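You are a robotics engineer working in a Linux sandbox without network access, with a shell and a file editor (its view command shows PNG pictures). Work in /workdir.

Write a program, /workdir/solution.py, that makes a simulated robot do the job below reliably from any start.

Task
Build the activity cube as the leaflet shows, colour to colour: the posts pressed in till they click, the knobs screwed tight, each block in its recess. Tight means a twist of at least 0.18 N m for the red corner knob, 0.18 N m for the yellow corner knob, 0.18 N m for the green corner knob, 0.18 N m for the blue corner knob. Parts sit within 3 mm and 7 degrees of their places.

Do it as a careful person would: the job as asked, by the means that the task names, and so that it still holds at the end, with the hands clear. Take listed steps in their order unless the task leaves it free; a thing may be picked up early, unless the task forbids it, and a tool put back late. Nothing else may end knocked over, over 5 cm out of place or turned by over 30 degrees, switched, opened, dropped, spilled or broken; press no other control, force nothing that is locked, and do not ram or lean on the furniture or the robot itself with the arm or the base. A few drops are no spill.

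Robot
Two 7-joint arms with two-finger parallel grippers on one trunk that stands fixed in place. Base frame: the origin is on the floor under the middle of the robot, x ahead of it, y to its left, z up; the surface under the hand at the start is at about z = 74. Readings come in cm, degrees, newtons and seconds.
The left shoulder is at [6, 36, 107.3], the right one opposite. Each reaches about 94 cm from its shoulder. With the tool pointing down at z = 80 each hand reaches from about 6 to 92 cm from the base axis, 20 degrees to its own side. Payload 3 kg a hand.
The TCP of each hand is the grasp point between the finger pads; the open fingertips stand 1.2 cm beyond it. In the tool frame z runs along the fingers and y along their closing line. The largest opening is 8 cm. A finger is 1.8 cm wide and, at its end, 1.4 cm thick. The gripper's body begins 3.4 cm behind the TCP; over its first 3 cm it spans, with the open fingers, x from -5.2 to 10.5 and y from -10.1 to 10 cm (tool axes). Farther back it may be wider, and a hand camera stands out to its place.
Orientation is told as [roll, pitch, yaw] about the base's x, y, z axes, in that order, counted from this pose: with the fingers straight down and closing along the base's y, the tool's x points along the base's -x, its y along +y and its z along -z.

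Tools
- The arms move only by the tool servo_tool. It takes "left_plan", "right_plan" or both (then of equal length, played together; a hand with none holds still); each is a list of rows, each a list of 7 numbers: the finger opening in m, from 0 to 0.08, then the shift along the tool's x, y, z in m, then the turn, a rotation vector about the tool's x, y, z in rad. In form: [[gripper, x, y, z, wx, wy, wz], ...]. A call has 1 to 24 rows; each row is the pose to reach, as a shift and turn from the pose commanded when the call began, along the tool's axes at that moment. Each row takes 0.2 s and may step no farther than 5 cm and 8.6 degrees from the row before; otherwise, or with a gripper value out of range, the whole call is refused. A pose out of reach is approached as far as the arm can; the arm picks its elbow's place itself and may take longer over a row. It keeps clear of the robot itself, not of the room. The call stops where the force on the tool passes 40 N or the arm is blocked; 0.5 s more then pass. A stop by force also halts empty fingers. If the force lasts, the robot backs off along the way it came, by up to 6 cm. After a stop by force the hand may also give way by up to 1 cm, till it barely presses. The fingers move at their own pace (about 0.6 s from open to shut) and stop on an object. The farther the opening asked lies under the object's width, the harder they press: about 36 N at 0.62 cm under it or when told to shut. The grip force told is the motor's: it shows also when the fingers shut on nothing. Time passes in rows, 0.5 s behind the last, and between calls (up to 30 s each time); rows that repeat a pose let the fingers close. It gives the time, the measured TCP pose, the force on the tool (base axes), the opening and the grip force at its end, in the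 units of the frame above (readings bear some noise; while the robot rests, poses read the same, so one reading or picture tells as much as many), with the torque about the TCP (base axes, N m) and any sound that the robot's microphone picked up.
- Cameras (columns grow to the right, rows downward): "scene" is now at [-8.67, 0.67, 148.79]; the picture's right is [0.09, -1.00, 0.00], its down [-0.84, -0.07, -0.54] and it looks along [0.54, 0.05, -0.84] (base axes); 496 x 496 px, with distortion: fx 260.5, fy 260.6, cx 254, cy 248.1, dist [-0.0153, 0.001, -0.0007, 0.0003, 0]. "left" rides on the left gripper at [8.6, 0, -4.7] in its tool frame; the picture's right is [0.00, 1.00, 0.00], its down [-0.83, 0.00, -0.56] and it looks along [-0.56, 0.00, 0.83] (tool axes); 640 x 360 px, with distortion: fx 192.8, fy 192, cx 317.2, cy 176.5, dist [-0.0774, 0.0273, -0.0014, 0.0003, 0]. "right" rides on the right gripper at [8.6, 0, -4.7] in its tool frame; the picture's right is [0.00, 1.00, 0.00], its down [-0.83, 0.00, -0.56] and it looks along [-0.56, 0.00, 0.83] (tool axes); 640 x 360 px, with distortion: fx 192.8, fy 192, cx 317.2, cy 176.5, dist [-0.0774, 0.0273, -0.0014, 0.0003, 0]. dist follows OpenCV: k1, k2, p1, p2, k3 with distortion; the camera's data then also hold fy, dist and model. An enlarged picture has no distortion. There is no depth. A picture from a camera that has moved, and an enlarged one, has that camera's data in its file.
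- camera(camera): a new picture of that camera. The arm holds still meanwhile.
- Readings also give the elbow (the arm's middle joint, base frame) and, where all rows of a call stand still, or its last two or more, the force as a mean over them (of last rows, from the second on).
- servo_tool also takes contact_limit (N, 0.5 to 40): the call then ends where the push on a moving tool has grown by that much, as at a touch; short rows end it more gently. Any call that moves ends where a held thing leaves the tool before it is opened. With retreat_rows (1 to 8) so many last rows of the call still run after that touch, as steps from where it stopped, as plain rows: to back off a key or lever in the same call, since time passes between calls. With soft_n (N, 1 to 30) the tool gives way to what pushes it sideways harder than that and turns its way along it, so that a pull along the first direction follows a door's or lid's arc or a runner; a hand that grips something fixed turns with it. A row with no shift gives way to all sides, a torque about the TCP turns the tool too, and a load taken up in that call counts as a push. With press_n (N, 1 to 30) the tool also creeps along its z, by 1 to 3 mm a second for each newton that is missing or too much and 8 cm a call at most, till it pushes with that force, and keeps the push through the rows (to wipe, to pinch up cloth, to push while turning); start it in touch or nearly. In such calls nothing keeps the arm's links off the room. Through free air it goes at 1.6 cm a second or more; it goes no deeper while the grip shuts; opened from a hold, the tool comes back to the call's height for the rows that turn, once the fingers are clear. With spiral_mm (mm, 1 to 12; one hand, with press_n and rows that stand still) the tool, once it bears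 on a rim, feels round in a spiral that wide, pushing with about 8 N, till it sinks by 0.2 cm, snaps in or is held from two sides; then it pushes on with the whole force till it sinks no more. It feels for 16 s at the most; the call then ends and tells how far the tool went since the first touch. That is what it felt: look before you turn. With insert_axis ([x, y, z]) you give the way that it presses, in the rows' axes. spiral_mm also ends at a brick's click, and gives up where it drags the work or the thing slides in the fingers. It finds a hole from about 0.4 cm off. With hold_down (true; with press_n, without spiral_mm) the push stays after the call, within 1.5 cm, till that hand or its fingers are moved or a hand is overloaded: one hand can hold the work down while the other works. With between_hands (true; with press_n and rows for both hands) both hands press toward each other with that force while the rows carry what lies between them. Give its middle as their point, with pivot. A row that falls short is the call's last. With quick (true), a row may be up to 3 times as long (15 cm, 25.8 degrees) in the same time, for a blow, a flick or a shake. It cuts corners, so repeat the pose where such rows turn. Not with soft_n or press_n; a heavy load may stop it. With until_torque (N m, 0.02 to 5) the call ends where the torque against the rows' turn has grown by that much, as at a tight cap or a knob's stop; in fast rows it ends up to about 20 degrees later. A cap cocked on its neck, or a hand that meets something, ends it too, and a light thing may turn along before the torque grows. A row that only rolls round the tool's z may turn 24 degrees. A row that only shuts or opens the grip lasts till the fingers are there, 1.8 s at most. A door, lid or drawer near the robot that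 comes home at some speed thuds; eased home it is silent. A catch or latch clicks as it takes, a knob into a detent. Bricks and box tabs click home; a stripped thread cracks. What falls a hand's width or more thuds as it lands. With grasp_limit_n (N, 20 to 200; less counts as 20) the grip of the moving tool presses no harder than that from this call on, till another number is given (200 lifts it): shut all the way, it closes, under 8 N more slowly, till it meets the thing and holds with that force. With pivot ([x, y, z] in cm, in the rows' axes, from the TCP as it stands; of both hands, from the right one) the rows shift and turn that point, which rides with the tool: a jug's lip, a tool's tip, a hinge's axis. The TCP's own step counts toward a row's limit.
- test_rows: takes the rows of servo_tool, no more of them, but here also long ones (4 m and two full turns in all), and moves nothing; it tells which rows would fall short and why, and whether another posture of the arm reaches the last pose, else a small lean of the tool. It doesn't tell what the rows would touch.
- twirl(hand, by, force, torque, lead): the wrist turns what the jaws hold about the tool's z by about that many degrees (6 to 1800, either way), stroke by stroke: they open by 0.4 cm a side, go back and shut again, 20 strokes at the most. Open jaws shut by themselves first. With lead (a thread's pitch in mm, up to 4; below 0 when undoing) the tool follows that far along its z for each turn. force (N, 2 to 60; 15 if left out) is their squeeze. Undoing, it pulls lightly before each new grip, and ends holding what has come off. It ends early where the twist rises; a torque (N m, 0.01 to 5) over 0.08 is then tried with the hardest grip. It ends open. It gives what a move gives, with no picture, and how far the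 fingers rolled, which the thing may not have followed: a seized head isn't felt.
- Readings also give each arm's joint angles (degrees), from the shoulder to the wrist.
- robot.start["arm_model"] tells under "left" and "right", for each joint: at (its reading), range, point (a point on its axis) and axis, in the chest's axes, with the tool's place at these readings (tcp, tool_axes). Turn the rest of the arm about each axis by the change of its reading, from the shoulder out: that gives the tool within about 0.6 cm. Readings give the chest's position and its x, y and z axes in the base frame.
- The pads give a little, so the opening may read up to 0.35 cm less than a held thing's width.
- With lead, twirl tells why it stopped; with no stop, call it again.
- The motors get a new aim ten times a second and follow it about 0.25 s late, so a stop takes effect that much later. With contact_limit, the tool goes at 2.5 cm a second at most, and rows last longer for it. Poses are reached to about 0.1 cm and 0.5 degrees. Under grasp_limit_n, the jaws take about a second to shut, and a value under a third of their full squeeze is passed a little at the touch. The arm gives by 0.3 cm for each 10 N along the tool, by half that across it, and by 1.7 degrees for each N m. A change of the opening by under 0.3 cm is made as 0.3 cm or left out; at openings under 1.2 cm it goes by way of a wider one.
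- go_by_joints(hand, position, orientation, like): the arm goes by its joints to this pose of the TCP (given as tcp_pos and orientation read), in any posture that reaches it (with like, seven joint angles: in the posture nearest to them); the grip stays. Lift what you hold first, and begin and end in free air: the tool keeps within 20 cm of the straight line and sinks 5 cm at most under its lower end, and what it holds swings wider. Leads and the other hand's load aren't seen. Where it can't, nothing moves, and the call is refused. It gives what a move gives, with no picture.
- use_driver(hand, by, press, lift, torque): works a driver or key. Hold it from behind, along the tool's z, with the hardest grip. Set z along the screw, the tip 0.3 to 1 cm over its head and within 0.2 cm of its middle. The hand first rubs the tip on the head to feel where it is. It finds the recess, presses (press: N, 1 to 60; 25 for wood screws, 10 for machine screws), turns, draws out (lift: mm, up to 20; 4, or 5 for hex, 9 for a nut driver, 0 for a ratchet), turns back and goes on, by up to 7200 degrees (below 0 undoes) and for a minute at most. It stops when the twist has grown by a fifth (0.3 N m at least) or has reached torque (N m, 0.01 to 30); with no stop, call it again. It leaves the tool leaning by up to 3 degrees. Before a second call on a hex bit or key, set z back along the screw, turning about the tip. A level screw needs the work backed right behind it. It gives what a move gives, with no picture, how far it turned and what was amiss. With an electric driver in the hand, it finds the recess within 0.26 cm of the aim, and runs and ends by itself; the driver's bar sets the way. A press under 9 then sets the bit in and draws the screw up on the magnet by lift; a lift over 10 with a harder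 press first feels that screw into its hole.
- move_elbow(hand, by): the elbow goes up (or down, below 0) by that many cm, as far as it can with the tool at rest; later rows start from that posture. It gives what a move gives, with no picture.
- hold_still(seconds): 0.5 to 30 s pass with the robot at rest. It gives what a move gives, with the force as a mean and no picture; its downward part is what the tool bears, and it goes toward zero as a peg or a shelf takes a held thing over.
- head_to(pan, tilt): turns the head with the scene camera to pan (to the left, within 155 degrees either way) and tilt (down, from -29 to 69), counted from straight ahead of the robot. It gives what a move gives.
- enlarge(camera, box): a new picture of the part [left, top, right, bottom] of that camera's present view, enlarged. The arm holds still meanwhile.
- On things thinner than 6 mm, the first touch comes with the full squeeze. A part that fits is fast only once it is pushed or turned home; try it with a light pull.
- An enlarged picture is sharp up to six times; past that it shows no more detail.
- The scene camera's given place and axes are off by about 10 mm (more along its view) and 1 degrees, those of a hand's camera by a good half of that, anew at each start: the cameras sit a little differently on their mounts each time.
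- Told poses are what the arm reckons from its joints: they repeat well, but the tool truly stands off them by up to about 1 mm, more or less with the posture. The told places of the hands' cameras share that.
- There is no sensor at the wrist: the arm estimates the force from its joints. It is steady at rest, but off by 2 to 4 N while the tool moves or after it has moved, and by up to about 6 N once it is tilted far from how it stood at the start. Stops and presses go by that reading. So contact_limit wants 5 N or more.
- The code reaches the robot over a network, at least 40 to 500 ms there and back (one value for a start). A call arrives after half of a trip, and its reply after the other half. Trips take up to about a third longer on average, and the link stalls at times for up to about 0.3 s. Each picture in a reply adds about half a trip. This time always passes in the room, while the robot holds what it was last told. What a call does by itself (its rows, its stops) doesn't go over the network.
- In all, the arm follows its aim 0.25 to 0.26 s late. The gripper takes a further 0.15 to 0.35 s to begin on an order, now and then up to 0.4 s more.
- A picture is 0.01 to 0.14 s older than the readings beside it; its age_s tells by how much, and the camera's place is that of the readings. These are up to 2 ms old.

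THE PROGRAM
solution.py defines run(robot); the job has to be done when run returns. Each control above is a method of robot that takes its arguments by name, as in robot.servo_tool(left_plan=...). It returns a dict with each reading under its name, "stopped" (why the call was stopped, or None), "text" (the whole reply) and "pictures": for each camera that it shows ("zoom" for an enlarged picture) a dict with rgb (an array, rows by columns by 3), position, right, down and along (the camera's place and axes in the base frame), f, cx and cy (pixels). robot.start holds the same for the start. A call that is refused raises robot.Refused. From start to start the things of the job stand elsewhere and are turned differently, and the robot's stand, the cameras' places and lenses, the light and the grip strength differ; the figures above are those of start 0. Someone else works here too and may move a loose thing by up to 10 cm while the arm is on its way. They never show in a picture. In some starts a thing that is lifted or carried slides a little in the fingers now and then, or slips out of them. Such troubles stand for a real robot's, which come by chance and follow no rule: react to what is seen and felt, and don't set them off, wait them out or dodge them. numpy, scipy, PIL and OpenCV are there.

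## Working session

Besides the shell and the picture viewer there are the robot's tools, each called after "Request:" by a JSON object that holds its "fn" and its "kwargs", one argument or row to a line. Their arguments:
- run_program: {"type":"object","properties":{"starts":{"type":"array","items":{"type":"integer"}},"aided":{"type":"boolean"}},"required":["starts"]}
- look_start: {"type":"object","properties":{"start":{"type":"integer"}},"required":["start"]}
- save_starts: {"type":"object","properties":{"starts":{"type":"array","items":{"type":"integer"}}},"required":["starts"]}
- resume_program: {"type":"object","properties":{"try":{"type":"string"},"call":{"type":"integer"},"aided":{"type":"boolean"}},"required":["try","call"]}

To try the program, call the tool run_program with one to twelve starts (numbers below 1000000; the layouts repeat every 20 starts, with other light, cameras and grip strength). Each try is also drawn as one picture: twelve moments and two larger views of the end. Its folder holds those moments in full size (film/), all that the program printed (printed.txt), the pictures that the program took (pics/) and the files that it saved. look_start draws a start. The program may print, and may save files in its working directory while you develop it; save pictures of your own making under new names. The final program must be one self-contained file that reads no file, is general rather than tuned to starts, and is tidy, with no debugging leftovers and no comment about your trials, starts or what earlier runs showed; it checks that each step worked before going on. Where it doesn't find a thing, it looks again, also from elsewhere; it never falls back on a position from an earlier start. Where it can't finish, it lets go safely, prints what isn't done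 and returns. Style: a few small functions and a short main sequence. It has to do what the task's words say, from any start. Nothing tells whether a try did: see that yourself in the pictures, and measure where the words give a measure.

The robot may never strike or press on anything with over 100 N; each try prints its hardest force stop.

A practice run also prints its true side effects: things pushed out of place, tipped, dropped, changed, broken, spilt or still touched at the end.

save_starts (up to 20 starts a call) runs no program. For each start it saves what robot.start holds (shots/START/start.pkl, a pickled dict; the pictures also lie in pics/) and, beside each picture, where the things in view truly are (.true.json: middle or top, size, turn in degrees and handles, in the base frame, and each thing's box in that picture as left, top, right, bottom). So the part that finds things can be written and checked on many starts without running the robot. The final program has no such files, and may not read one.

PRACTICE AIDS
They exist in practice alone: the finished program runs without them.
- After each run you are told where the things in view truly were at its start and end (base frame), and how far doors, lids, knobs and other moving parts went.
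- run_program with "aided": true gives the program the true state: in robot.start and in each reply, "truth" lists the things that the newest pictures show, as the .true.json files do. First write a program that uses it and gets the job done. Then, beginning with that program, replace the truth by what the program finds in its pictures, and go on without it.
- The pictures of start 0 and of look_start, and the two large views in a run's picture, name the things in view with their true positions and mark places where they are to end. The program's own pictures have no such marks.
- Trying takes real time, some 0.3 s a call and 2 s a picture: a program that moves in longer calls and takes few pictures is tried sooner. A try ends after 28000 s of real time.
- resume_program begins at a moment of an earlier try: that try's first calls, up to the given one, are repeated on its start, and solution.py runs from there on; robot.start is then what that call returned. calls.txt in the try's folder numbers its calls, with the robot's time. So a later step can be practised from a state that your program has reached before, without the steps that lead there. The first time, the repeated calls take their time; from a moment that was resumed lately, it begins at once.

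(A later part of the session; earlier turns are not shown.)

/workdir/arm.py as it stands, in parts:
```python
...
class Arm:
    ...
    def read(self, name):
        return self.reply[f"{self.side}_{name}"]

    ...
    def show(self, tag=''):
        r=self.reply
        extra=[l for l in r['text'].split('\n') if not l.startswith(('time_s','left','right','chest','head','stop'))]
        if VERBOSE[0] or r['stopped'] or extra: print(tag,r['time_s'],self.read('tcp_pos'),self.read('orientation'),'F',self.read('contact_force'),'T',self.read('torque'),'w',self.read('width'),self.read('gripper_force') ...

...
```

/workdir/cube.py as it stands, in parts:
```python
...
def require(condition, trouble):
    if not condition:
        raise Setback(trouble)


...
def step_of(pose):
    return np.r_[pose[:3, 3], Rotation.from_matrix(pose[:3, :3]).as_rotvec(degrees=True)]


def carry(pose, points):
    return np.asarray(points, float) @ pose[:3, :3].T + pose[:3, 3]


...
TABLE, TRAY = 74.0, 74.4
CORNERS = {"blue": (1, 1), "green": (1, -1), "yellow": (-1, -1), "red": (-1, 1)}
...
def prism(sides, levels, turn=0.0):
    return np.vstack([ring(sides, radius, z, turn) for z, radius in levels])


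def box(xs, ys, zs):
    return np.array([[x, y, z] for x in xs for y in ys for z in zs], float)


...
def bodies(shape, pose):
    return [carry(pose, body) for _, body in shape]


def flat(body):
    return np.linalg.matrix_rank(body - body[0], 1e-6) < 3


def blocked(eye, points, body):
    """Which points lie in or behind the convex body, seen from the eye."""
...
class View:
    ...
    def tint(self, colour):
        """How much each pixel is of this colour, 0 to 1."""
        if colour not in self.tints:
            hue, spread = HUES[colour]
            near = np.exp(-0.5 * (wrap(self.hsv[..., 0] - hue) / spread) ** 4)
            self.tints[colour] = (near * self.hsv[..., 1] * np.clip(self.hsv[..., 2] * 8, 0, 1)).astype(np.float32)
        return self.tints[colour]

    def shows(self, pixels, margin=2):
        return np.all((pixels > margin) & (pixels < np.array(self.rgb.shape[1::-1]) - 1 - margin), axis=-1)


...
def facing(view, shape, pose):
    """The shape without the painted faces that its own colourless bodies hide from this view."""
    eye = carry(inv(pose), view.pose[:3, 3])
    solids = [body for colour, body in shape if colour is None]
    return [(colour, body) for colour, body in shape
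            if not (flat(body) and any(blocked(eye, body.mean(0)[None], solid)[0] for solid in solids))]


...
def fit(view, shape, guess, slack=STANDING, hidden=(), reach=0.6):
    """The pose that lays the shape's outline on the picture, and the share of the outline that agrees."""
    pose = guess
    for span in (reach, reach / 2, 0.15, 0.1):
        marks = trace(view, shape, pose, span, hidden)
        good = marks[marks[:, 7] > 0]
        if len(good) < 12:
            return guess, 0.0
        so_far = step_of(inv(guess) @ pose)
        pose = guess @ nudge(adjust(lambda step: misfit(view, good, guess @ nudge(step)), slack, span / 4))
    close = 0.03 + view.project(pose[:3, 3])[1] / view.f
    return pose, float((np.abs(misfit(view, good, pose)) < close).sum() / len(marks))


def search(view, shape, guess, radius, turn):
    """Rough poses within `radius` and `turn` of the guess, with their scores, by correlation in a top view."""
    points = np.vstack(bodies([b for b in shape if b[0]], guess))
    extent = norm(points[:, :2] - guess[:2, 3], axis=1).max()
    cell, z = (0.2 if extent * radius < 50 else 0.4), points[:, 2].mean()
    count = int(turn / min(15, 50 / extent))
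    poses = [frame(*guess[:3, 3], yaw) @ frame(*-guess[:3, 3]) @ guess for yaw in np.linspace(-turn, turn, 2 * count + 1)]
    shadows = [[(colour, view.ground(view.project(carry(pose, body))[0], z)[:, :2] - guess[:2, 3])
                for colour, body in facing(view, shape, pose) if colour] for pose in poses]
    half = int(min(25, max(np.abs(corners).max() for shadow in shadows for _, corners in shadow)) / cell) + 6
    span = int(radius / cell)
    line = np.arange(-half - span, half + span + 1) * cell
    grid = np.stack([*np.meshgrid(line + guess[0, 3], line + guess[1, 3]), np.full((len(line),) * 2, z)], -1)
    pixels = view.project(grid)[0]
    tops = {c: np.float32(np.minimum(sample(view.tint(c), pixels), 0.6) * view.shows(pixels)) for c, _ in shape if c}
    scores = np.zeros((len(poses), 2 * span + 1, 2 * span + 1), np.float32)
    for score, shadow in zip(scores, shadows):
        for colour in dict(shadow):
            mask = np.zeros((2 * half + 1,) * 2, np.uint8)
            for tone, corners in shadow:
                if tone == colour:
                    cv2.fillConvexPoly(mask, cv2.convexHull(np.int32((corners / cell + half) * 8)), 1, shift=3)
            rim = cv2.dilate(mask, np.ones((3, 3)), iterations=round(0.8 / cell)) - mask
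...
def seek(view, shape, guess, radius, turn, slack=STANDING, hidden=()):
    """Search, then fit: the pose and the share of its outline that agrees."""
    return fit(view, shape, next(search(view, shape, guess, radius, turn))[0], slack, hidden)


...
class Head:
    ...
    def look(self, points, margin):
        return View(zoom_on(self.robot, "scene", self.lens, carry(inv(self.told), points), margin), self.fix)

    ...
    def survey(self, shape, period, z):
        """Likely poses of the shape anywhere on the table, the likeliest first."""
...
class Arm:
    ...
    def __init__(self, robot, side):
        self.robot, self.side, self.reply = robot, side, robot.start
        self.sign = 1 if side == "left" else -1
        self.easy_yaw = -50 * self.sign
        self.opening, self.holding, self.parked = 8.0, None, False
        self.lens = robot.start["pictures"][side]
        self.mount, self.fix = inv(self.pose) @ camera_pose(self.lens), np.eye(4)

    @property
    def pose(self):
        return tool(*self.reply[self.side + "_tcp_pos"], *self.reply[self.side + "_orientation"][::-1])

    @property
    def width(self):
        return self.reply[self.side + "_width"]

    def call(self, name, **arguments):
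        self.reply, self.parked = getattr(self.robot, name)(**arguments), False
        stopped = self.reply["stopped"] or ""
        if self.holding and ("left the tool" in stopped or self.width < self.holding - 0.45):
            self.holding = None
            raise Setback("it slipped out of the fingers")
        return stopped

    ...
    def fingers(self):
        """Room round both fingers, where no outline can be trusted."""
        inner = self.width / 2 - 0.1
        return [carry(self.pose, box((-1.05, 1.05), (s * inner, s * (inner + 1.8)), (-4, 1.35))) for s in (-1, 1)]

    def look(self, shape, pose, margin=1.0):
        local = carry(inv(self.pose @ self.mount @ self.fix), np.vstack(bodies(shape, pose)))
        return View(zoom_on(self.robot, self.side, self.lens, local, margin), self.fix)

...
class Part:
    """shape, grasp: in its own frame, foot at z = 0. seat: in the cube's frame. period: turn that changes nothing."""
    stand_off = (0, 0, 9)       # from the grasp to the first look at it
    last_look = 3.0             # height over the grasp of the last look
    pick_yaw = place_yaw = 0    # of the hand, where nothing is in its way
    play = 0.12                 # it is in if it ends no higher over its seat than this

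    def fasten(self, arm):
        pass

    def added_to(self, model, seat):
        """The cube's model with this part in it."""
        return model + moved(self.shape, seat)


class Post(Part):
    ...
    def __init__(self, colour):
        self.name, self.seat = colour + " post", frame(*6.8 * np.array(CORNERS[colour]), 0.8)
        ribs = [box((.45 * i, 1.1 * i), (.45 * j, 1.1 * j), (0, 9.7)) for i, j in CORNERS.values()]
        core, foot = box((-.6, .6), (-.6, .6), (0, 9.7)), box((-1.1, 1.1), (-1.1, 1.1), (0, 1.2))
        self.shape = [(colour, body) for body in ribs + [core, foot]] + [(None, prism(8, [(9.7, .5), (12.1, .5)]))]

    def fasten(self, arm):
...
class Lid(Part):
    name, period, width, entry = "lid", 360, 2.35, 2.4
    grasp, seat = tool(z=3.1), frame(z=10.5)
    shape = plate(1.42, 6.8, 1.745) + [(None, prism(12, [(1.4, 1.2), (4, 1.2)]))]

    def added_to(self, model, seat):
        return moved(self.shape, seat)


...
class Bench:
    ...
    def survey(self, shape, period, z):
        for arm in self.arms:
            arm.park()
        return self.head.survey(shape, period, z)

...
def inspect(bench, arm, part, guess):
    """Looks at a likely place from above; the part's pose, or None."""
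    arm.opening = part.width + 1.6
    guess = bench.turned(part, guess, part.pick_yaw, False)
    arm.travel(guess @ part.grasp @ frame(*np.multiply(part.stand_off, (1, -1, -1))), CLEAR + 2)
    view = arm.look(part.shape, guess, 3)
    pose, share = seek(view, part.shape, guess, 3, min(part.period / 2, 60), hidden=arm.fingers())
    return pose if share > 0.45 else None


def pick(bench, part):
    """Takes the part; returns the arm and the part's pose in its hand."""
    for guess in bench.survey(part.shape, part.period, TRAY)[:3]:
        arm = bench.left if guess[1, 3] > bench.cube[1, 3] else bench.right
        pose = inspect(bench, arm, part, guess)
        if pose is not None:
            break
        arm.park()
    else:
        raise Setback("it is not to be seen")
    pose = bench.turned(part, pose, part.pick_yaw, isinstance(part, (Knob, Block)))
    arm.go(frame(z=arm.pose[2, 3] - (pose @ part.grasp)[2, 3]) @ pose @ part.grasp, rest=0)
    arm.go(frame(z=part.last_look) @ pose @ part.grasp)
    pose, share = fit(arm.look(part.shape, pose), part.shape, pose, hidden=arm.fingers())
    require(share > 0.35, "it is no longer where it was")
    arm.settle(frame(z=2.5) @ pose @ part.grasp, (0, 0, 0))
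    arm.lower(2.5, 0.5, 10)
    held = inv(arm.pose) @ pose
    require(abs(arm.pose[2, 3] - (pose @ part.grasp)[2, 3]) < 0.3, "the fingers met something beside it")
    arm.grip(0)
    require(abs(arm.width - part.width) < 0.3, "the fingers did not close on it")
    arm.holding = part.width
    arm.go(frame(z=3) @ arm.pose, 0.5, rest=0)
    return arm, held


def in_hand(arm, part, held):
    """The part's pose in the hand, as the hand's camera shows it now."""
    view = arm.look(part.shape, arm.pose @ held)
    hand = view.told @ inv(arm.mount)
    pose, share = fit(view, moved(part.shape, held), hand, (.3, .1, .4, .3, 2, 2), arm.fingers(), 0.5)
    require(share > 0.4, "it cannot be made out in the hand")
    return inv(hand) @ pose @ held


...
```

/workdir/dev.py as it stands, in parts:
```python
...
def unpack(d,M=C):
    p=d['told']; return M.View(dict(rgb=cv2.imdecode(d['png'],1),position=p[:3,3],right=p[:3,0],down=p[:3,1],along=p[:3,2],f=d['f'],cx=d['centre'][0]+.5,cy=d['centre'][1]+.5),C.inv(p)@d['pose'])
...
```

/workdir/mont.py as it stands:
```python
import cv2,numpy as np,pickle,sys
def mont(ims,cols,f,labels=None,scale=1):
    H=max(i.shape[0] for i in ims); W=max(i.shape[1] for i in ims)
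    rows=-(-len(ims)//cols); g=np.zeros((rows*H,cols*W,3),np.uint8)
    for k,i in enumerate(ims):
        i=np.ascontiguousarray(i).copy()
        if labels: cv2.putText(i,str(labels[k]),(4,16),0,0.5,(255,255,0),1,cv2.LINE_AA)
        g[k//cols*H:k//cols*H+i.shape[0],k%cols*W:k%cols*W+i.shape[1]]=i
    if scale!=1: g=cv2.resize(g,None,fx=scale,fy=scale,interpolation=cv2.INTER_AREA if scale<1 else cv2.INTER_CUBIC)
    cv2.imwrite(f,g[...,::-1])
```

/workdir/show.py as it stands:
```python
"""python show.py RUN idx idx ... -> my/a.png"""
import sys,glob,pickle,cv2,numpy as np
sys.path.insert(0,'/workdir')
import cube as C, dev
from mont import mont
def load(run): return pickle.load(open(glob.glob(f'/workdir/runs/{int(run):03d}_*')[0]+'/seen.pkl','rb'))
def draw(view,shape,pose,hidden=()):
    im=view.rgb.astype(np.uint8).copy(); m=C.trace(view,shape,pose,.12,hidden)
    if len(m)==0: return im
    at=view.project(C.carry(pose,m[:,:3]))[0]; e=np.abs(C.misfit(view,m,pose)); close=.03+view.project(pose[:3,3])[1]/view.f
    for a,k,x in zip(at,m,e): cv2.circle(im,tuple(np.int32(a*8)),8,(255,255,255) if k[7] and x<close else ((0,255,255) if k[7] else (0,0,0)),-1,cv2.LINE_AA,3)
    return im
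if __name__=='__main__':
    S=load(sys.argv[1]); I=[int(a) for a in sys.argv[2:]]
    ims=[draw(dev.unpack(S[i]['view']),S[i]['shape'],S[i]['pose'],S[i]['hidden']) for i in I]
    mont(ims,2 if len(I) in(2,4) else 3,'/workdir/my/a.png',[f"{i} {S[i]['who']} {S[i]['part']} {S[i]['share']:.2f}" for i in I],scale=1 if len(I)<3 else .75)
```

```bash
cd /workdir; ls runs/017_start9; ls shots/9; cat shots/9/*.true.json 2>/dev/null | head -c 1500; ls shots/9/pics
```

```text
calls.txt
film
film.png
log.txt
pics
printed.txt
seen.pkl
solution.py
pics
start.pkl
000_left.json
000_left.png
000_left.true.json
000_right.json
000_right.png
000_right.true.json
000_scene.json
000_scene.png
000_scene.true.json
```

View /workdir/runs/017_start9/film.png

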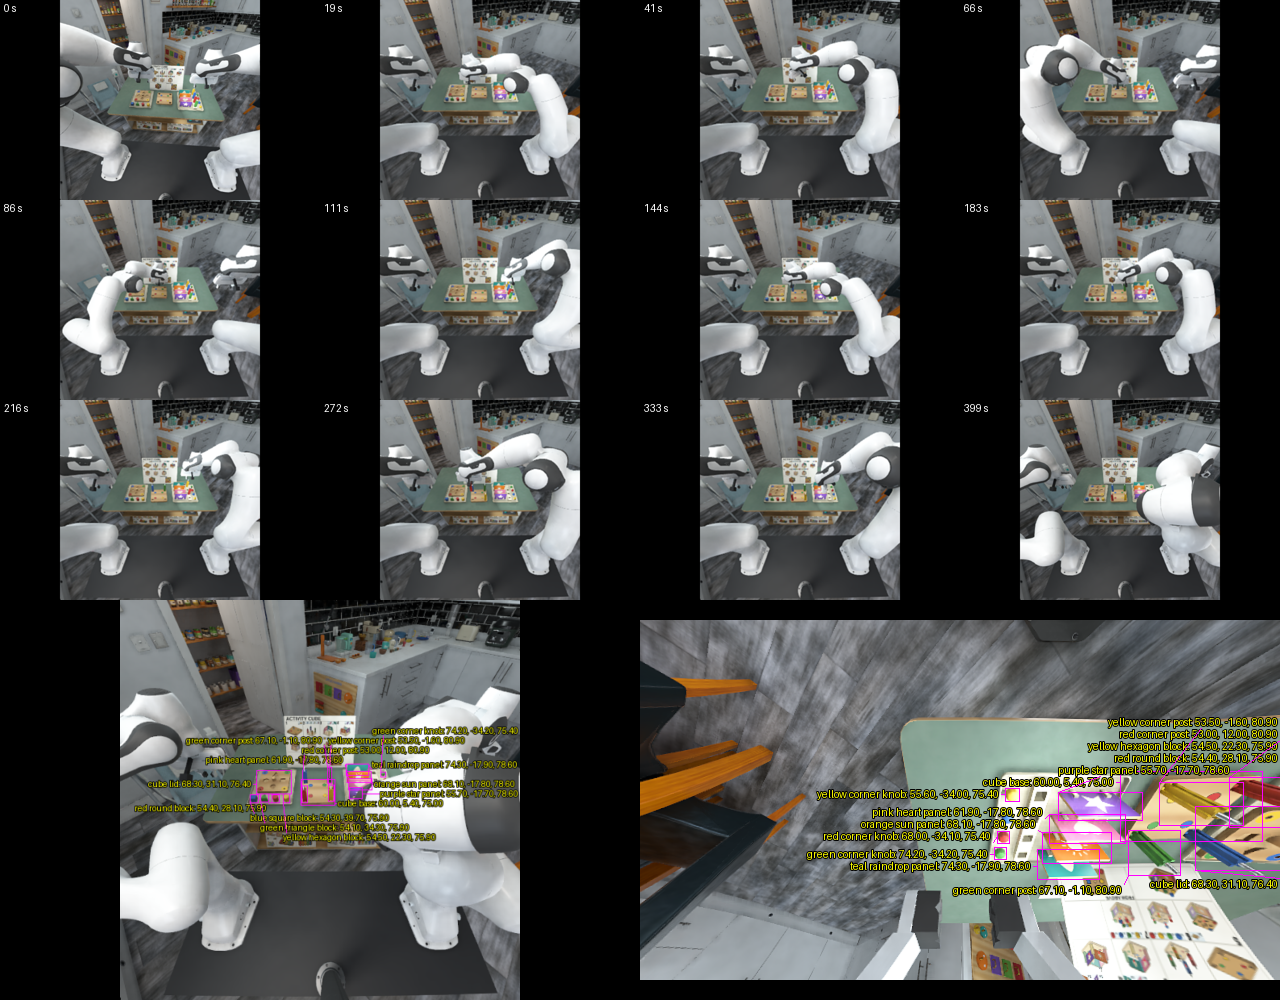

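```bash
cd /workdir && sed -n 420,436p cube.py; grep -vE '^ +[0-9]+   [lr] ' runs/017_*/log.txt | tail -40 | cut -c1-220; python - <<'E'
import json
d=json.load(open('shots/9/pics/000_scene.true.json'))
print(json.dumps(d)[:2500])
E
```

```text
    def park(self):
        if not self.parked:
            self.travel(tool(42, 45 * self.sign, 105), 100)
        self.parked = True

    def grip(self, opening, **options):
        self.opening, self.holding = opening, None
        return self.play([np.zeros(6)] * 4, **options)

    def fingers(self):
        """Room round both fingers, where no outline can be trusted."""
        inner = self.width / 2 - 0.1
        return [carry(self.pose, box((-1.05, 1.05), (s * inner, s * (inner + 1.8)), (-4, 1.35))) for s in (-1, 1)]

    def look(self, shape, pose, margin=1.0):
        local = carry(inv(self.pose @ self.mount @ self.fix), np.vstack(bodies(shape, pose)))
        return View(zoom_on(self.robot, self.side, self.lens, local, margin), self.fix)
 310   fit survey 64 [ 62.78 -17.93  74.4  -12.76] d [-0.13 -0.38  0.    0.    0.    2.24] 0.26
 310   fit survey 65 [ 34.89 -24.65  74.4    0.44] d [ 0.29 -0.05  0.    0.    0.    0.44] 0.19
 310   fit survey 66 [ 34.9  -26.23  74.4    0.43] d [0.3  0.17 0.   0.   0.   0.43] 0.2
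 310   fit survey 67 [ 34.31 -35.74  74.4   -0.04] d [-0.29  0.26  0.    0.    0.   -0.04] 0.2
 316   fit inspect 68 [ 61.74 -17.75  74.4   -0.57] d [-0.08  0.18  0.    0.    0.    1.29] 0.66
 319   fit pick 69 [ 61.82 -17.73  74.4   -0.68] d [ 0.07  0.02  0.    0.    0.   -0.11] 0.34
 319 !! setback: it is no longer where it was
 321 =  pink panel
 326   fit survey 70 [ 62.22 -17.93  74.4   -1.96] d [-0.18 -0.33  0.    0.    0.   -1.96] 0.38
 326   fit survey 71 [ 68.06 -17.98  74.4   -0.4 ] d [ 0.66  0.02  0.    0.    0.   -0.4 ] 0.23
 326   fit survey 72 [ 62.83 -17.97  74.4  -11.67] d [-0.26 -0.45  0.    0.    0.    3.33] 0.29
 326   fit survey 73 [ 34.88 -24.67  74.4    0.49] d [ 0.28 -0.07  0.    0.    0.    0.49] 0.19
 326   fit survey 74 [ 34.9  -27.57  74.4    0.34] d [ 0.3  -0.17  0.    0.    0.    0.34] 0.2
 326   fit survey 75 [ 34.89 -26.28  74.4    0.37] d [0.29 0.12 0.   0.   0.   0.37] 0.19
 332   fit inspect 76 [ 62.32 -17.57  74.4   -0.83] d [-0.1  -0.04  0.    0.    0.    1.13] 0.29
 341   fit inspect 77 [ 68.04 -17.78  74.4   -0.93] d [0.88 0.75 0.   0.   0.   8.03] 0.14
 351   fit inspect 78 [ 35.18 -30.37  74.4   -0.72] d [-0.11 -0.2   0.    0.    0.   -1.06] 0.28
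 356 !! setback: it is not to be seen
 356 =  pink panel
 356   fit survey 79 [34.6  48.28 74.4   0.35] d [0.2  0.68 0.   0.   0.   0.35] 0.19
 356   fit survey 80 [ 54.45  -2.68  74.4  -87.91] d [ 0.08 -0.75  0.    0.    0.    2.09] 0.23
 356   fit survey 81 [34.76  3.2  74.4   0.01] d [0.16 0.   0.   0.   0.   0.01] 0.23
 356   fit survey 82 [ 53.71  -2.71  74.4  -87.96] d [0.11 0.31 0.   0.   0.   2.04] 0.22
 356   fit survey 83 [34.62 45.57 74.4   0.58] d [0.22 0.57 0.   0.   0.   0.58] 0.24
 356   fit survey 84 [ 65.25 -11.6   74.4   80.9 ] d [ 0.1  -0.64  0.    0.    0.   -0.1 ] 0.13
 362   fit inspect 85 [  56.65   -4.59   74.4  -120.77] d [-0.23  0.56  0.    0.    0.    1.42] 0.1
 371   fit inspect 86 [35.98 45.4  74.4   0.72] d [-0.23  0.03  0.    0.    0.    0.14] 0.33
 380   fit inspect 87 [34.8   0.87 74.4  -0.15] d [ 0.24  0.27  0.    0.    0.   -0.16] 0.24
 385 !! setback: it is not to be seen
 385 =  pink panel
 385   fit survey 88 [ 62.01 -17.87  74.4   -0.79] d [-0.19 -0.47  0.    0.    0.   -0.79] 0.32
 385   fit survey 89 [ 68.21 -17.98  74.4    1.22] d [0.81 0.02 0.   0.   0.   1.22] 0.24
 385   fit survey 90 [ 62.03 -16.95  74.4   -0.55] d [-1.25  0.13  0.    0.    0.   14.45] 0.21
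 385   fit survey 91 [34.62 47.41 74.4   0.2 ] d [ 0.22 -0.19  0.    0.    0.    0.2 ] 0.19
 385   fit survey 92 [34.62 45.57 74.4   0.49] d [0.22 0.57 0.   0.   0.   0.49] 0.23
 385   fit survey 93 [34.79 -0.8  74.4   0.3 ] d [0.19 0.   0.   0.   0.   0.3 ] 0.23
 390   fit inspect 94 [ 61.83 -17.69  74.4   -0.53] d [-0.17 -0.03  0.    0.    0.    0.27] 0.66
 393   fit pick 95 [ 61.85 -17.65  74.4   -0.86] d [ 0.02  0.05  0.    0.    0.   -0.34] 0.31
 393 !! setback: it is no longer where it was
 393 !! Stopped, as it is no longer where it was. Not done: pink panel, teal panel, purple panel, orange panel, lid, blue knob, green knob, yellow knob, red knob, yellow block, green block, blue block, red block
{"time_s": 0.0, "things": [{"name": "cube base", "centre": [65.7, 5.2, 75.0], "size": [17.6, 17.6, 2.0], "yaw": -90.0, "tilt": 0, "foot_top_z": [74.0, 76.0], "box": [239, 229, 278, 261]}, {"name": "orange sun panel", "centre": [68.1, -17.8, 78.6], "size": [12.2, 0.6, 8.4], "yaw": -90.0, "tilt": 0, "foot_top_z": [74.4, 82.8], "box": [295, 230, 324, 244]}, {"name": "purple star panel", "centre": [55.7, -17.8, 78.6], "size": [12.2, 0.6, 8.4], "yaw": -90.0, "tilt": 0, "foot_top_z": [74.4, 82.8], "box": [296, 251, 328, 266]}, {"name": "teal raindrop panel", "centre": [74.3, -17.8, 78.6], "size": [12.2, 0.6, 8.4], "yaw": -90.0, "tilt": 0, "foot_top_z": [74.4, 82.8], "box": [294, 221, 322, 235]}, {"name": "pink heart panel", "centre": [61.9, -17.8, 78.6], "size": [12.2, 0.6, 8.4], "yaw": -90.0, "tilt": 0, "foot_top_z": [74.4, 82.8], "box": [295, 240, 327, 254]}, {"name": "cube lid", "centre": [68.3, 31.1, 76.4], "size": [17.6, 17.6, 4.0], "yaw": -89.0, "tilt": 0, "foot_top_z": [74.4, 78.4], "box": [184, 224, 226, 253]}, {"name": "red round block", "centre": [54.4, 28.1, 75.9], "size":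 [2.9, 2.9, 3.0], "yaw": -89.0, "tilt": 0, "foot_top_z": [74.4, 77.4], "box": [202, 254, 210, 263]}, {"name": "blue square block", "centre": [54.3, 39.7, 75.9], "size": [2.7, 2.7, 3.0], "yaw": -89.0, "tilt": 0, "foot_top_z": [74.4, 77.4], "box": [176, 253, 185, 262]}, {"name": "green triangle block", "centre": [54.1, 34.3, 75.9], "size": [3.2, 3.6, 3.0], "yaw": -59.0, "tilt": 0, "foot_top_z": [74.4, 77.4], "box": [187, 253, 197, 262]}, {"name": "yellow hexagon block", "centre": [54.5, 22.3, 75.9], "size": [2.9, 3.3, 3.0], "yaw": -89.0, "tilt": 0, "foot_top_z": [74.4, 77.4], "box": [215, 255, 223, 264]}, {"name": "red corner post", "centre": [61.9, -28.3, 80.4], "size": [2.2, 2.2, 12.1], "yaw": -90.0, "tilt": 0, "foot_top_z": [74.4, 86.5], "box": [330, 235, 341, 255]}, {"name": "red corner knob", "centre": [68.1, -34.1, 75.4], "size": [2.7, 2.7, 2.0], "yaw": -135.0, "tilt": 0, "foot_top_z": [74.4, 76.4], "box": [339, 241, 346, 247]}, {"name": "yellow corner post", "centre": [74.3, -28.3, 80.4], "size": [2.2, 2.2, 12.1], "yaw": -90.0, "tilt": 0, "foot_top_z": [74.4, 86.5], "box": [326, 217, 335, 235]}, {"name": "yellow corner knob", "centre": [55.7, -34.1, 75.4], "size": [2.7, 2.7, 2.0], "yaw": -135.0, "tilt": 0, "foot_top_z": [74.4, 76.4], "box": [344, 262, 352, 268]}, {"name": "green corner post", "centre": [55.7, -28.3, 80.4], "size": [2.2, 2.2, 12.1], "yaw": -90.0, "tilt": 0, "foot
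```

```bash
cd /workdir && python show.py 17 68 69 76 94 95 70 && python - <<'E'
import show,numpy as np,cube as C
S=show.load(17)
for i in (68,69,76,94,95,70): print(i,C.step_of(S[i]['view']['pose'])[:3],S[i]['view']['f'])
E
```

```text
68 [ 55.16 -26.18  93.18] 288.1
69 [ 61.94 -26.26  88.21] 265.2
76 [ 55.3  -26.1   93.26] 286.6
94 [ 55.12 -26.32  93.13] 287.9
95 [ 62.05 -26.17  88.12] 265.0
70 [ -9.18   1.46 149.86] 597.5
```

View /workdir/my/a.png

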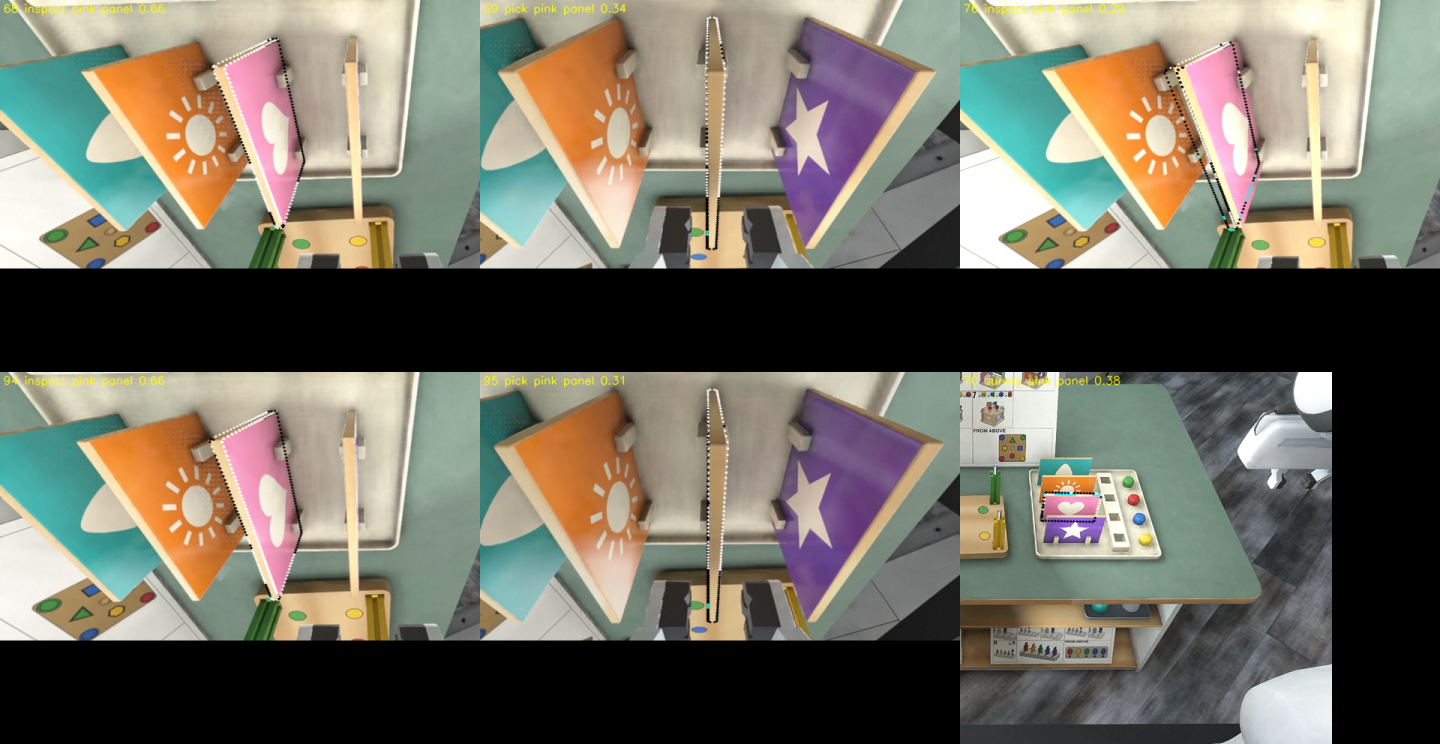

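```bash
cd /workdir && python - <<'E'
import show,dev,numpy as np,cube as C,cv2
from mont import mont
S=show.load(17)
ims=[]
for i in (69,68):
    v=dev.unpack(S[i]['view'])
    ims.append(v.rgb.astype(np.uint8))
    ims.append(cv2.cvtColor((np.clip(v.tint('wood')*2,0,1)*255).astype(np.uint8),cv2.COLOR_GRAY2RGB))
mont(ims,2,'my/a.png',['']*4,scale=1)
v=dev.unpack(S[69]['view'])
for row in (60,150,230,300): print(row,[tuple(int(x) for x in v.rgb[row,c]) for c in range(296,336,3)])
E
ls runs/010*/pics | wc -l; ls runs/011*/pics | head -50
```

```text
60 [(97, 88, 75), (86, 76, 66), (182, 165, 144), (156, 134, 98), (159, 136, 98), (161, 135, 98), (159, 137, 96), (158, 135, 97), (217, 194, 162), (105, 93, 81), (116, 108, 95), (131, 124, 109), (139, 130, 116), (144, 135, 121)]
150 [(162, 152, 135), (160, 145, 129), (183, 148, 115), (191, 158, 109), (191, 158, 108), (189, 156, 107), (191, 158, 108), (193, 160, 111), (195, 162, 113), (212, 177, 144), (158, 141, 132), (158, 146, 136), (163, 151, 139), (165, 153, 143)]
230 [(121, 141, 128), (120, 137, 123), (155, 144, 124), (159, 136, 104), (168, 142, 105), (169, 142, 105), (173, 147, 107), (176, 151, 109), (202, 188, 169), (118, 135, 121), (120, 137, 124), (120, 137, 123), (122, 139, 125), (121, 139, 126)]
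300 [(222, 184, 136), (217, 179, 131), (207, 170, 132), (234, 204, 157), (237, 208, 157), (242, 213, 162), (239, 213, 167), (234, 205, 174), (226, 188, 140), (226, 191, 141), (226, 193, 143), (229, 198, 147), (232, 201, 150), (231, 199, 150)]
138
158_zoom.json
158_zoom.png
161_zoom.json
161_zoom.png
167_zoom.json
167_zoom.png
171_zoom.json
171_zoom.png
172_zoom.json
172_zoom.png
182_zoom.json
182_zoom.png
186_zoom.json
186_zoom.png
188_zoom.json
188_zoom.png
195_zoom.json
195_zoom.png
198_zoom.json
198_zoom.png
199_zoom.json
199_zoom.png
208_zoom.json
208_zoom.png
212_zoom.json
212_zoom.png
214_zoom.json
214_zoom.png
223_zoom.json
223_zoom.png
226_zoom.json
226_zoom.png
227_zoom.json
227_zoom.png
235_zoom.json
235_zoom.png
239_zoom.json
239_zoom.png
241_zoom.json
241_zoom.png
248_zoom.json
248_zoom.png
251_zoom.json
251_zoom.png
252_zoom.json
252_zoom.png
262_zoom.json
262_zoom.png
```

View /workdir/my/a.png

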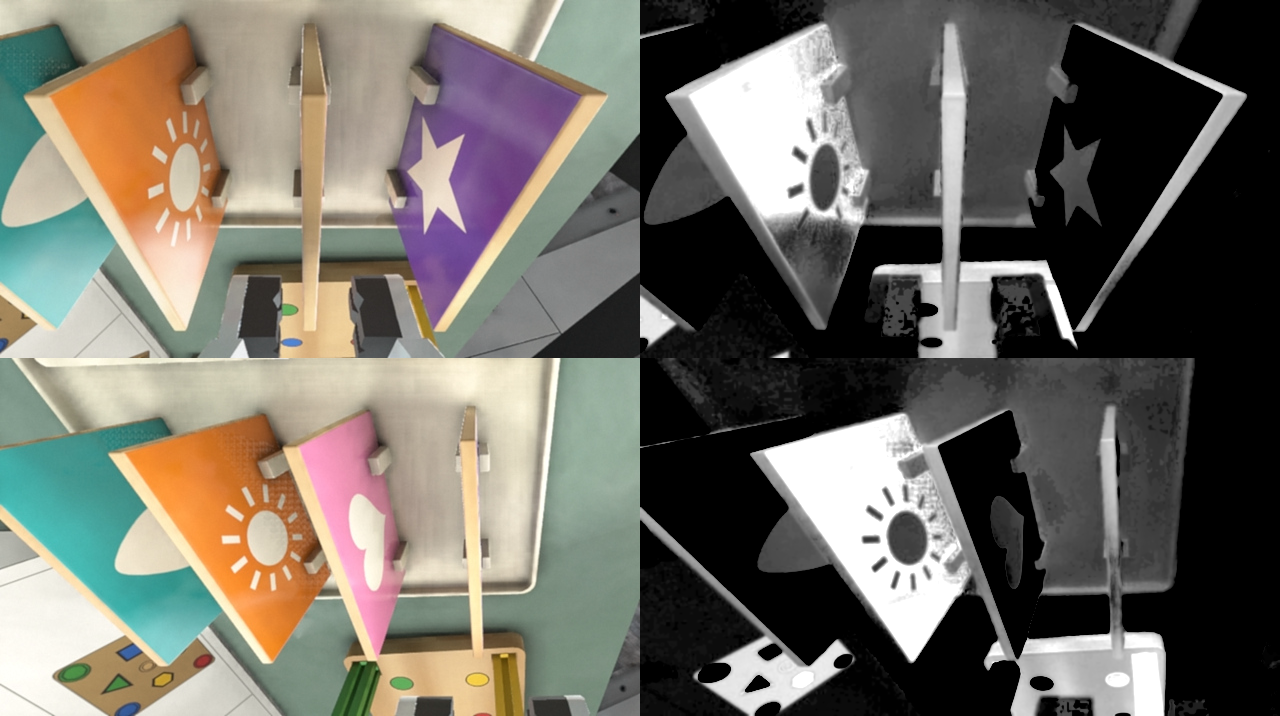

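```bash
cd /workdir && cp cube.py my/cube_v1.py && python - <<'E'
import re
s=open('cube.py').read()
def rep(a,b,n=1):
    global s
    assert s.count(a)>=1,a
    s=s.replace(a,b)
rep('''    """The shape without the painted faces that its own colourless bodies hide from this view."""
    eye = carry(inv(pose), view.pose[:3, 3])
    solids = [body for colour, body in shape if colour is None]
    return [(colour, body) for colour, body in shape
            if not (flat(body) and any(blocked(eye, body.mean(0)[None], solid)[0] for solid in solids))]
''','''    """The shape without the flat faces that are seen edge-on or hidden by its own colourless bodies."""
    eye = carry(inv(pose), view.pose[:3, 3])

    def shown(face):
        middle = face.mean(0)
        steep = abs(np.linalg.svd(face - middle)[2][2] @ (eye - middle)) > 0.12 * norm(eye - middle)
        return steep and not any(blocked(eye, middle[None], body)[0] for colour, body in shape if colour is None)

    return [(colour, body) for colour, body in shape if not flat(body) or shown(body)]
''')
rep('''        so_far = step_of(inv(guess) @ pose)
''','')
rep('''            self.tints[colour] = (near * self.hsv[..., 1] * np.clip(self.hsv[..., 2] * 8, 0, 1)).astype(np.float32)
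''','''            strength = self.hsv[..., 1] if colour != "wood" else np.minimum(self.hsv[..., 1], 2.4 - 3 * self.hsv[..., 1])
            self.tints[colour] = np.float32(near * strength.clip(0) * np.clip(self.hsv[..., 2] * 8, 0, 1))
''')
rep('''    points = np.vstack(bodies([b for b in shape if b[0]], guess))
''','''    points = np.vstack(bodies([b for b in shape if b[0]], guess))
    colours = {colour for colour, _ in shape} - {None, "wood"}
''')
rep("for colour, body in facing(view, shape, pose) if colour] for pose in poses]","for colour, body in facing(view, shape, pose) if colour in colours] for pose in poses]")
rep("half = int(min(25, max(np.abs(corners).max() for shadow in shadows for _, corners in shadow)) / cell) + 6",
    "half = int(min(25, max([1] + [np.abs(corners).max() for shadow in shadows for _, corners in shadow])) / cell) + 6")
rep("view.shows(pixels)) for c, _ in shape if c}","view.shows(pixels)) for c in colours}")
rep('''    return fit(view, shape, next(search(view, shape, guess, radius, turn))[0], slack, hidden)
''','''    best = guess, 0.0
    for rough, _ in search(view, shape, guess, radius, turn):
        best = max(best, fit(view, shape, rough, slack, hidden), key=lambda found: found[1])
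        if best[1] > 0.6:
            break
    return best
''')
rep('''        ribs = [box((.45 * i, 1.1 * i), (.45 * j, 1.1 * j), (0, 9.7)) for i, j in CORNERS.values()]
        core, foot = box((-.6, .6), (-.6, .6), (0, 9.7)), box((-1.1, 1.1), (-1.1, 1.1), (0, 1.2))
        self.shape = [(colour, body) for body in ribs + [core, foot]] + [(None, prism(8, [(9.7, .5), (12.1, .5)]))]
''','''        rib = np.vstack([box((.36, 1.1), (.36, 1.1), (0, 9.13)), box((.52, 1.1), (.52, 1.1), (9.63,))])
        core, foot = box((-.6, .6), (-.6, .6), (0, 9.63)), box((-1.1, 1.1), (-1.1, 1.1), (0, 1.2))
        self.shape = [(colour, body) for body in [rib * (i, j, 1) for i, j in CORNERS.values()] + [core, foot]]
        self.shape.append((None, prism(8, [(9.63, .5), (12.1, .5)])))
        self.stand = [(colour, np.maximum(body, (-9, -9, 2.1))) for colour, body in self.shape[:5]]
        self.stand += [self.shape[-1], (None, box((-2, 2), (-2, 2), (0, 2.3)))]
''')
rep('''    def fasten(self, arm):
        pass
''','''    @property
    def waiting(self):
        """Its shape where it waits on the tray."""
        return getattr(self, "stand", self.shape)

    def fasten(self, arm):
        pass
''')
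rep('''    view = arm.look(part.shape, guess, 3)
    pose, share = seek(view, part.shape, guess, 3''','''    view = arm.look(part.waiting, guess, 3)
    pose, share = seek(view, part.waiting, guess, 3''')
rep("bench.survey(part.shape, part.period, TRAY)","bench.survey(part.waiting, part.period, TRAY)")
rep("fit(arm.look(part.shape, pose), part.shape, pose, hidden=arm.fingers())","fit(arm.look(part.waiting, pose), part.waiting, pose, hidden=arm.fingers())")
rep('''    held = inv(arm.pose) @ pose
''','')
rep("    return arm, held\n","    return arm, inv(part.grasp)\n")
rep("(.3, .1, .4, .3, 2, 2)","(.3, .1, .4, .3, 2, part.swivel)")
rep('''    play = 0.12 ''','''    swivel = 0.3                # how far it may sit turned about the fingers
    play = 0.12 ''')
rep('''name, period, width, entry = "lid", 360, 2.35, 2.4''','''name, period, width, entry, swivel = "lid", 360, 2.35, 2.4, 3''')
rep('''require(share > 0.4, "it cannot be made out in the hand")''','''require(share > 0.25, "it cannot be made out in the hand")''')
open('cube.py','w').write(s)
E
python - <<'E'
import show,dev,numpy as np,cube as C
S=show.load(17)
P={p.name:p for p in C.PARTS}
for i in (68,69,76,94,95):
    e=S[i];v=dev.unpack(e['view'])
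    if e['who']=='inspect': r=C.seek(v,P['pink panel'].shape,e['guess'],3,60,hidden=e['hidden'])
    else: r=C.fit(v,P['pink panel'].shape,e['guess'],hidden=e['hidden'])
    print(i,C.step_of(r[0]),r[1])
for i,e in enumerate(S):
    if e['who'] in('inspect','pick') and 'post' in e['part']:
        r=C.fit(dev.unpack(e['view']),P[e['part']].waiting,e['guess'],hidden=e['hidden']); print(i,e['who'],C.step_of(r[0]),r[1])
E
```

```text
68 [ 61.74 -17.75  74.4    0.     0.    -0.57] 0.6810631229235881
69 [ 61.81 -17.75  74.4    0.     0.    -0.66] 0.5632911392405063
76 [ 61.79 -17.75  74.4    0.     0.    -0.56] 0.4208754208754209
94 [ 61.84 -17.69  74.4    0.     0.    -0.51] 0.6810631229235881
95 [ 61.85 -17.66  74.4    0.     0.    -0.85] 0.6114649681528662
20 inspect [ 68.02 -28.29  74.4    0.     0.    -0.49] 0.8783783783783784
21 pick [ 68.03 -28.22  74.4    0.     0.     0.38] 0.9596774193548387
32 inspect [ 55.63 -28.25  74.4    0.     0.     0.24] 0.9578947368421052
33 pick [ 55.66 -28.26  74.4    0.     0.    -0.17] 0.9705882352941176
44 inspect [ 74.22 -28.23  74.4    0.     0.     0.83] 0.9418604651162791
45 pick [ 74.21 -28.27  74.4    0.     0.    -0.73] 0.7424242424242424
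56 inspect [ 61.79 -28.25  74.4    0.     0.    -0.11] 0.9866666666666667
57 pick [ 61.84 -28.25  74.4    0.     0.    -0.31] 0.9320388349514563
```

```bash
cd /workdir && sed -i 's/return pose if share > 0.45 else None/return pose if share > 0.35 else None/; s/require(share > 0.35, "it is no longer where it was")/require(share > 0.3, "it is no longer where it was")/' cube.py
```

```text
(no output)
```

Request:
{"fn": "run_program", "kwargs": {
  "starts": [9,2]
}}

```text
start 9: the program ran to its end; ended at 496 s after 310 calls; force stops 0; side effects: wj sun panel is still touched; picture: runs/018_start9/film.png
truly, at the start (base frame, cm): cube base middle [65.7, 5.2, 75.0], turned -90.0 degrees; orange sun panel middle [68.1, -17.8, 78.6], turned -90.0 degrees; purple star panel middle [55.7, -17.8, 78.6], turned -90.0 degrees; teal raindrop panel middle [74.3, -17.8, 78.6], turned -90.0 degrees; pink heart panel middle [61.9, -17.8, 78.6], turned -90.0 degrees; cube lid middle [68.3, 31.1, 76.4], turned -89.0 degrees; red round block middle [54.4, 28.1, 75.9], turned -89.0 degrees; blue square block middle [54.3, 39.7, 75.9], turned -89.0 degrees; green triangle block middle [54.1, 34.3, 75.9], turned -59.0 degrees; yellow hexagon block middle [54.5, 22.3, 75.9], turned -89.0 degrees; red corner post middle [61.9, -28.3, 80.4], turned -90.0 degrees; red corner knob middle [68.1, -34.1, 75.4], turned -135.0 degrees; yellow corner post middle [74.3, -28.3, 80.4], turned -90.0 degrees; yellow corner knob middle [55.7, -34.1, 75.4], turned -135.0 degrees; green corner post middle [55.7, -28.3, 80.4], turned -90.0 degrees; green corner knob middle [74.3, -34.1, 75.4], turned -135.0 degrees
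truly, at the end (base frame, cm): cube base middle [59.1, 5.3, 75.0], turned -89.0 degrees; orange sun panel middle [42.4, -45.0, 101.7], turned 180.0 degrees; purple star panel middle [59.2, -1.5, 80.2], turned -179.0 degrees; teal raindrop panel middle [65.9, 5.5, 80.2], turned -89.0 degrees; pink heart panel middle [59.0, 12.1, 80.2], turned -179.0 degrees; cube lid middle [68.3, 31.1, 76.4], turned -89.0 degrees; red round block middle [54.4, 28.1, 75.9], turned -89.0 degrees; blue square block middle [54.3, 39.7, 75.9], turned -89.0 degrees; green triangle block middle [54.1, 34.3, 75.9], turned -59.0 degrees; yellow hexagon block middle [54.5, 22.3, 75.9], turned -89.0 degrees; red corner post middle [52.1, 11.9, 80.9], turned -90.0 degrees; red corner knob middle [67.8, -34.1, 75.4], turned -135.0 degrees; yellow corner post middle [52.4, -1.7, 80.9], turned -89.0 degrees; yellow corner knob middle [55.4, -34.1, 75.4], turned -135.0 degrees; green corner post middle [66.0, -1.4, 80.9], turned -89.0 degrees; green corner knob middle [74.0, -34.0, 75.4], turned -135.0 degrees
490 orange panel setback: the place is out of reach
490 orange panel Stopped, as the place is out of reach. Not done: orange panel, lid, blue knob, green knob, yellow knob, red knob, yellow block, green block, blue block, red block
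cpu 20

start 2: the program ran to its end; ended at 618 s after 346 calls; force stops 0; side effects: wj sun panel is still touched; picture: runs/018_start2/film.png
truly, at the start (base frame, cm): cube base middle [55.4, 7.8, 75.0], turned -90.0 degrees; orange sun panel middle [57.5, -14.2, 78.6], turned -90.0 degrees; purple star panel middle [45.1, -14.2, 78.6], turned -90.0 degrees; teal raindrop panel middle [63.7, -14.2, 78.6], turned -90.0 degrees; pink heart panel middle [51.3, -14.2, 78.6], turned -90.0 degrees; cube lid middle [58.0, 34.3, 76.4], turned -90.0 degrees; red round block middle [44.1, 31.4, 75.9], turned -90.0 degrees; blue square block middle [44.1, 43.0, 75.9], turned -90.0 degrees; green triangle block middle [43.8, 37.7, 75.9], turned -60.0 degrees; yellow hexagon block middle [44.1, 25.6, 75.9], turned -90.0 degrees; red corner post middle [51.3, -24.7, 80.4], turned -90.0 degrees; red corner knob middle [57.5, -30.5, 75.4], turned -135.0 degrees; yellow corner post middle [63.7, -24.7, 80.4], turned -90.0 degrees; yellow corner knob middle [45.1, -30.5, 75.4], turned -135.0 degrees; green corner post middle [45.1, -24.7, 80.4], turned -90.0 degrees; green corner knob middle [63.7, -30.5, 75.4], turned -135.0 degrees
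truly, at the end (base frame, cm): cube base middle [54.1, 6.0, 75.0], turned -97.0 degrees; orange sun panel middle [42.2, -45.0, 101.6], turned -180.0 degrees; purple star panel middle [53.2, -0.8, 80.2], turned 173.0 degrees; teal raindrop panel middle [60.8, 5.2, 80.2], turned -97.0 degrees; pink heart panel middle [54.9, 12.7, 80.2], turned 173.0 degrees; cube lid middle [58.0, 34.3, 76.4], turned -90.0 degrees; red round block middle [44.1, 31.4, 75.9], turned -90.0 degrees; blue square block middle [44.1, 43.0, 75.9], turned -90.0 degrees; green triangle block middle [43.8, 37.7, 75.9], turned -60.0 degrees; yellow hexagon block middle [44.1, 25.6, 75.9], turned -90.0 degrees; red corner post middle [48.2, 13.6, 80.9], turned -98.0 degrees; red corner knob middle [57.4, -30.5, 75.4], turned -135.0 degrees; yellow corner post middle [46.4, 0.1, 80.9], turned -98.0 degrees; yellow corner knob middle [45.0, -30.5, 75.4], turned -135.0 degrees; green corner post middle [59.9, -1.7, 80.9], turned -98.0 degrees; green corner knob middle [63.6, -30.5, 75.4], turned -135.0 degrees
613 orange panel setback: it does not go into its place
613 orange panel Stopped, as it does not go into its place. Not done: orange panel, lid, blue knob, green knob, yellow knob, red knob, yellow block, green block, blue block, red block
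cpu 22
```

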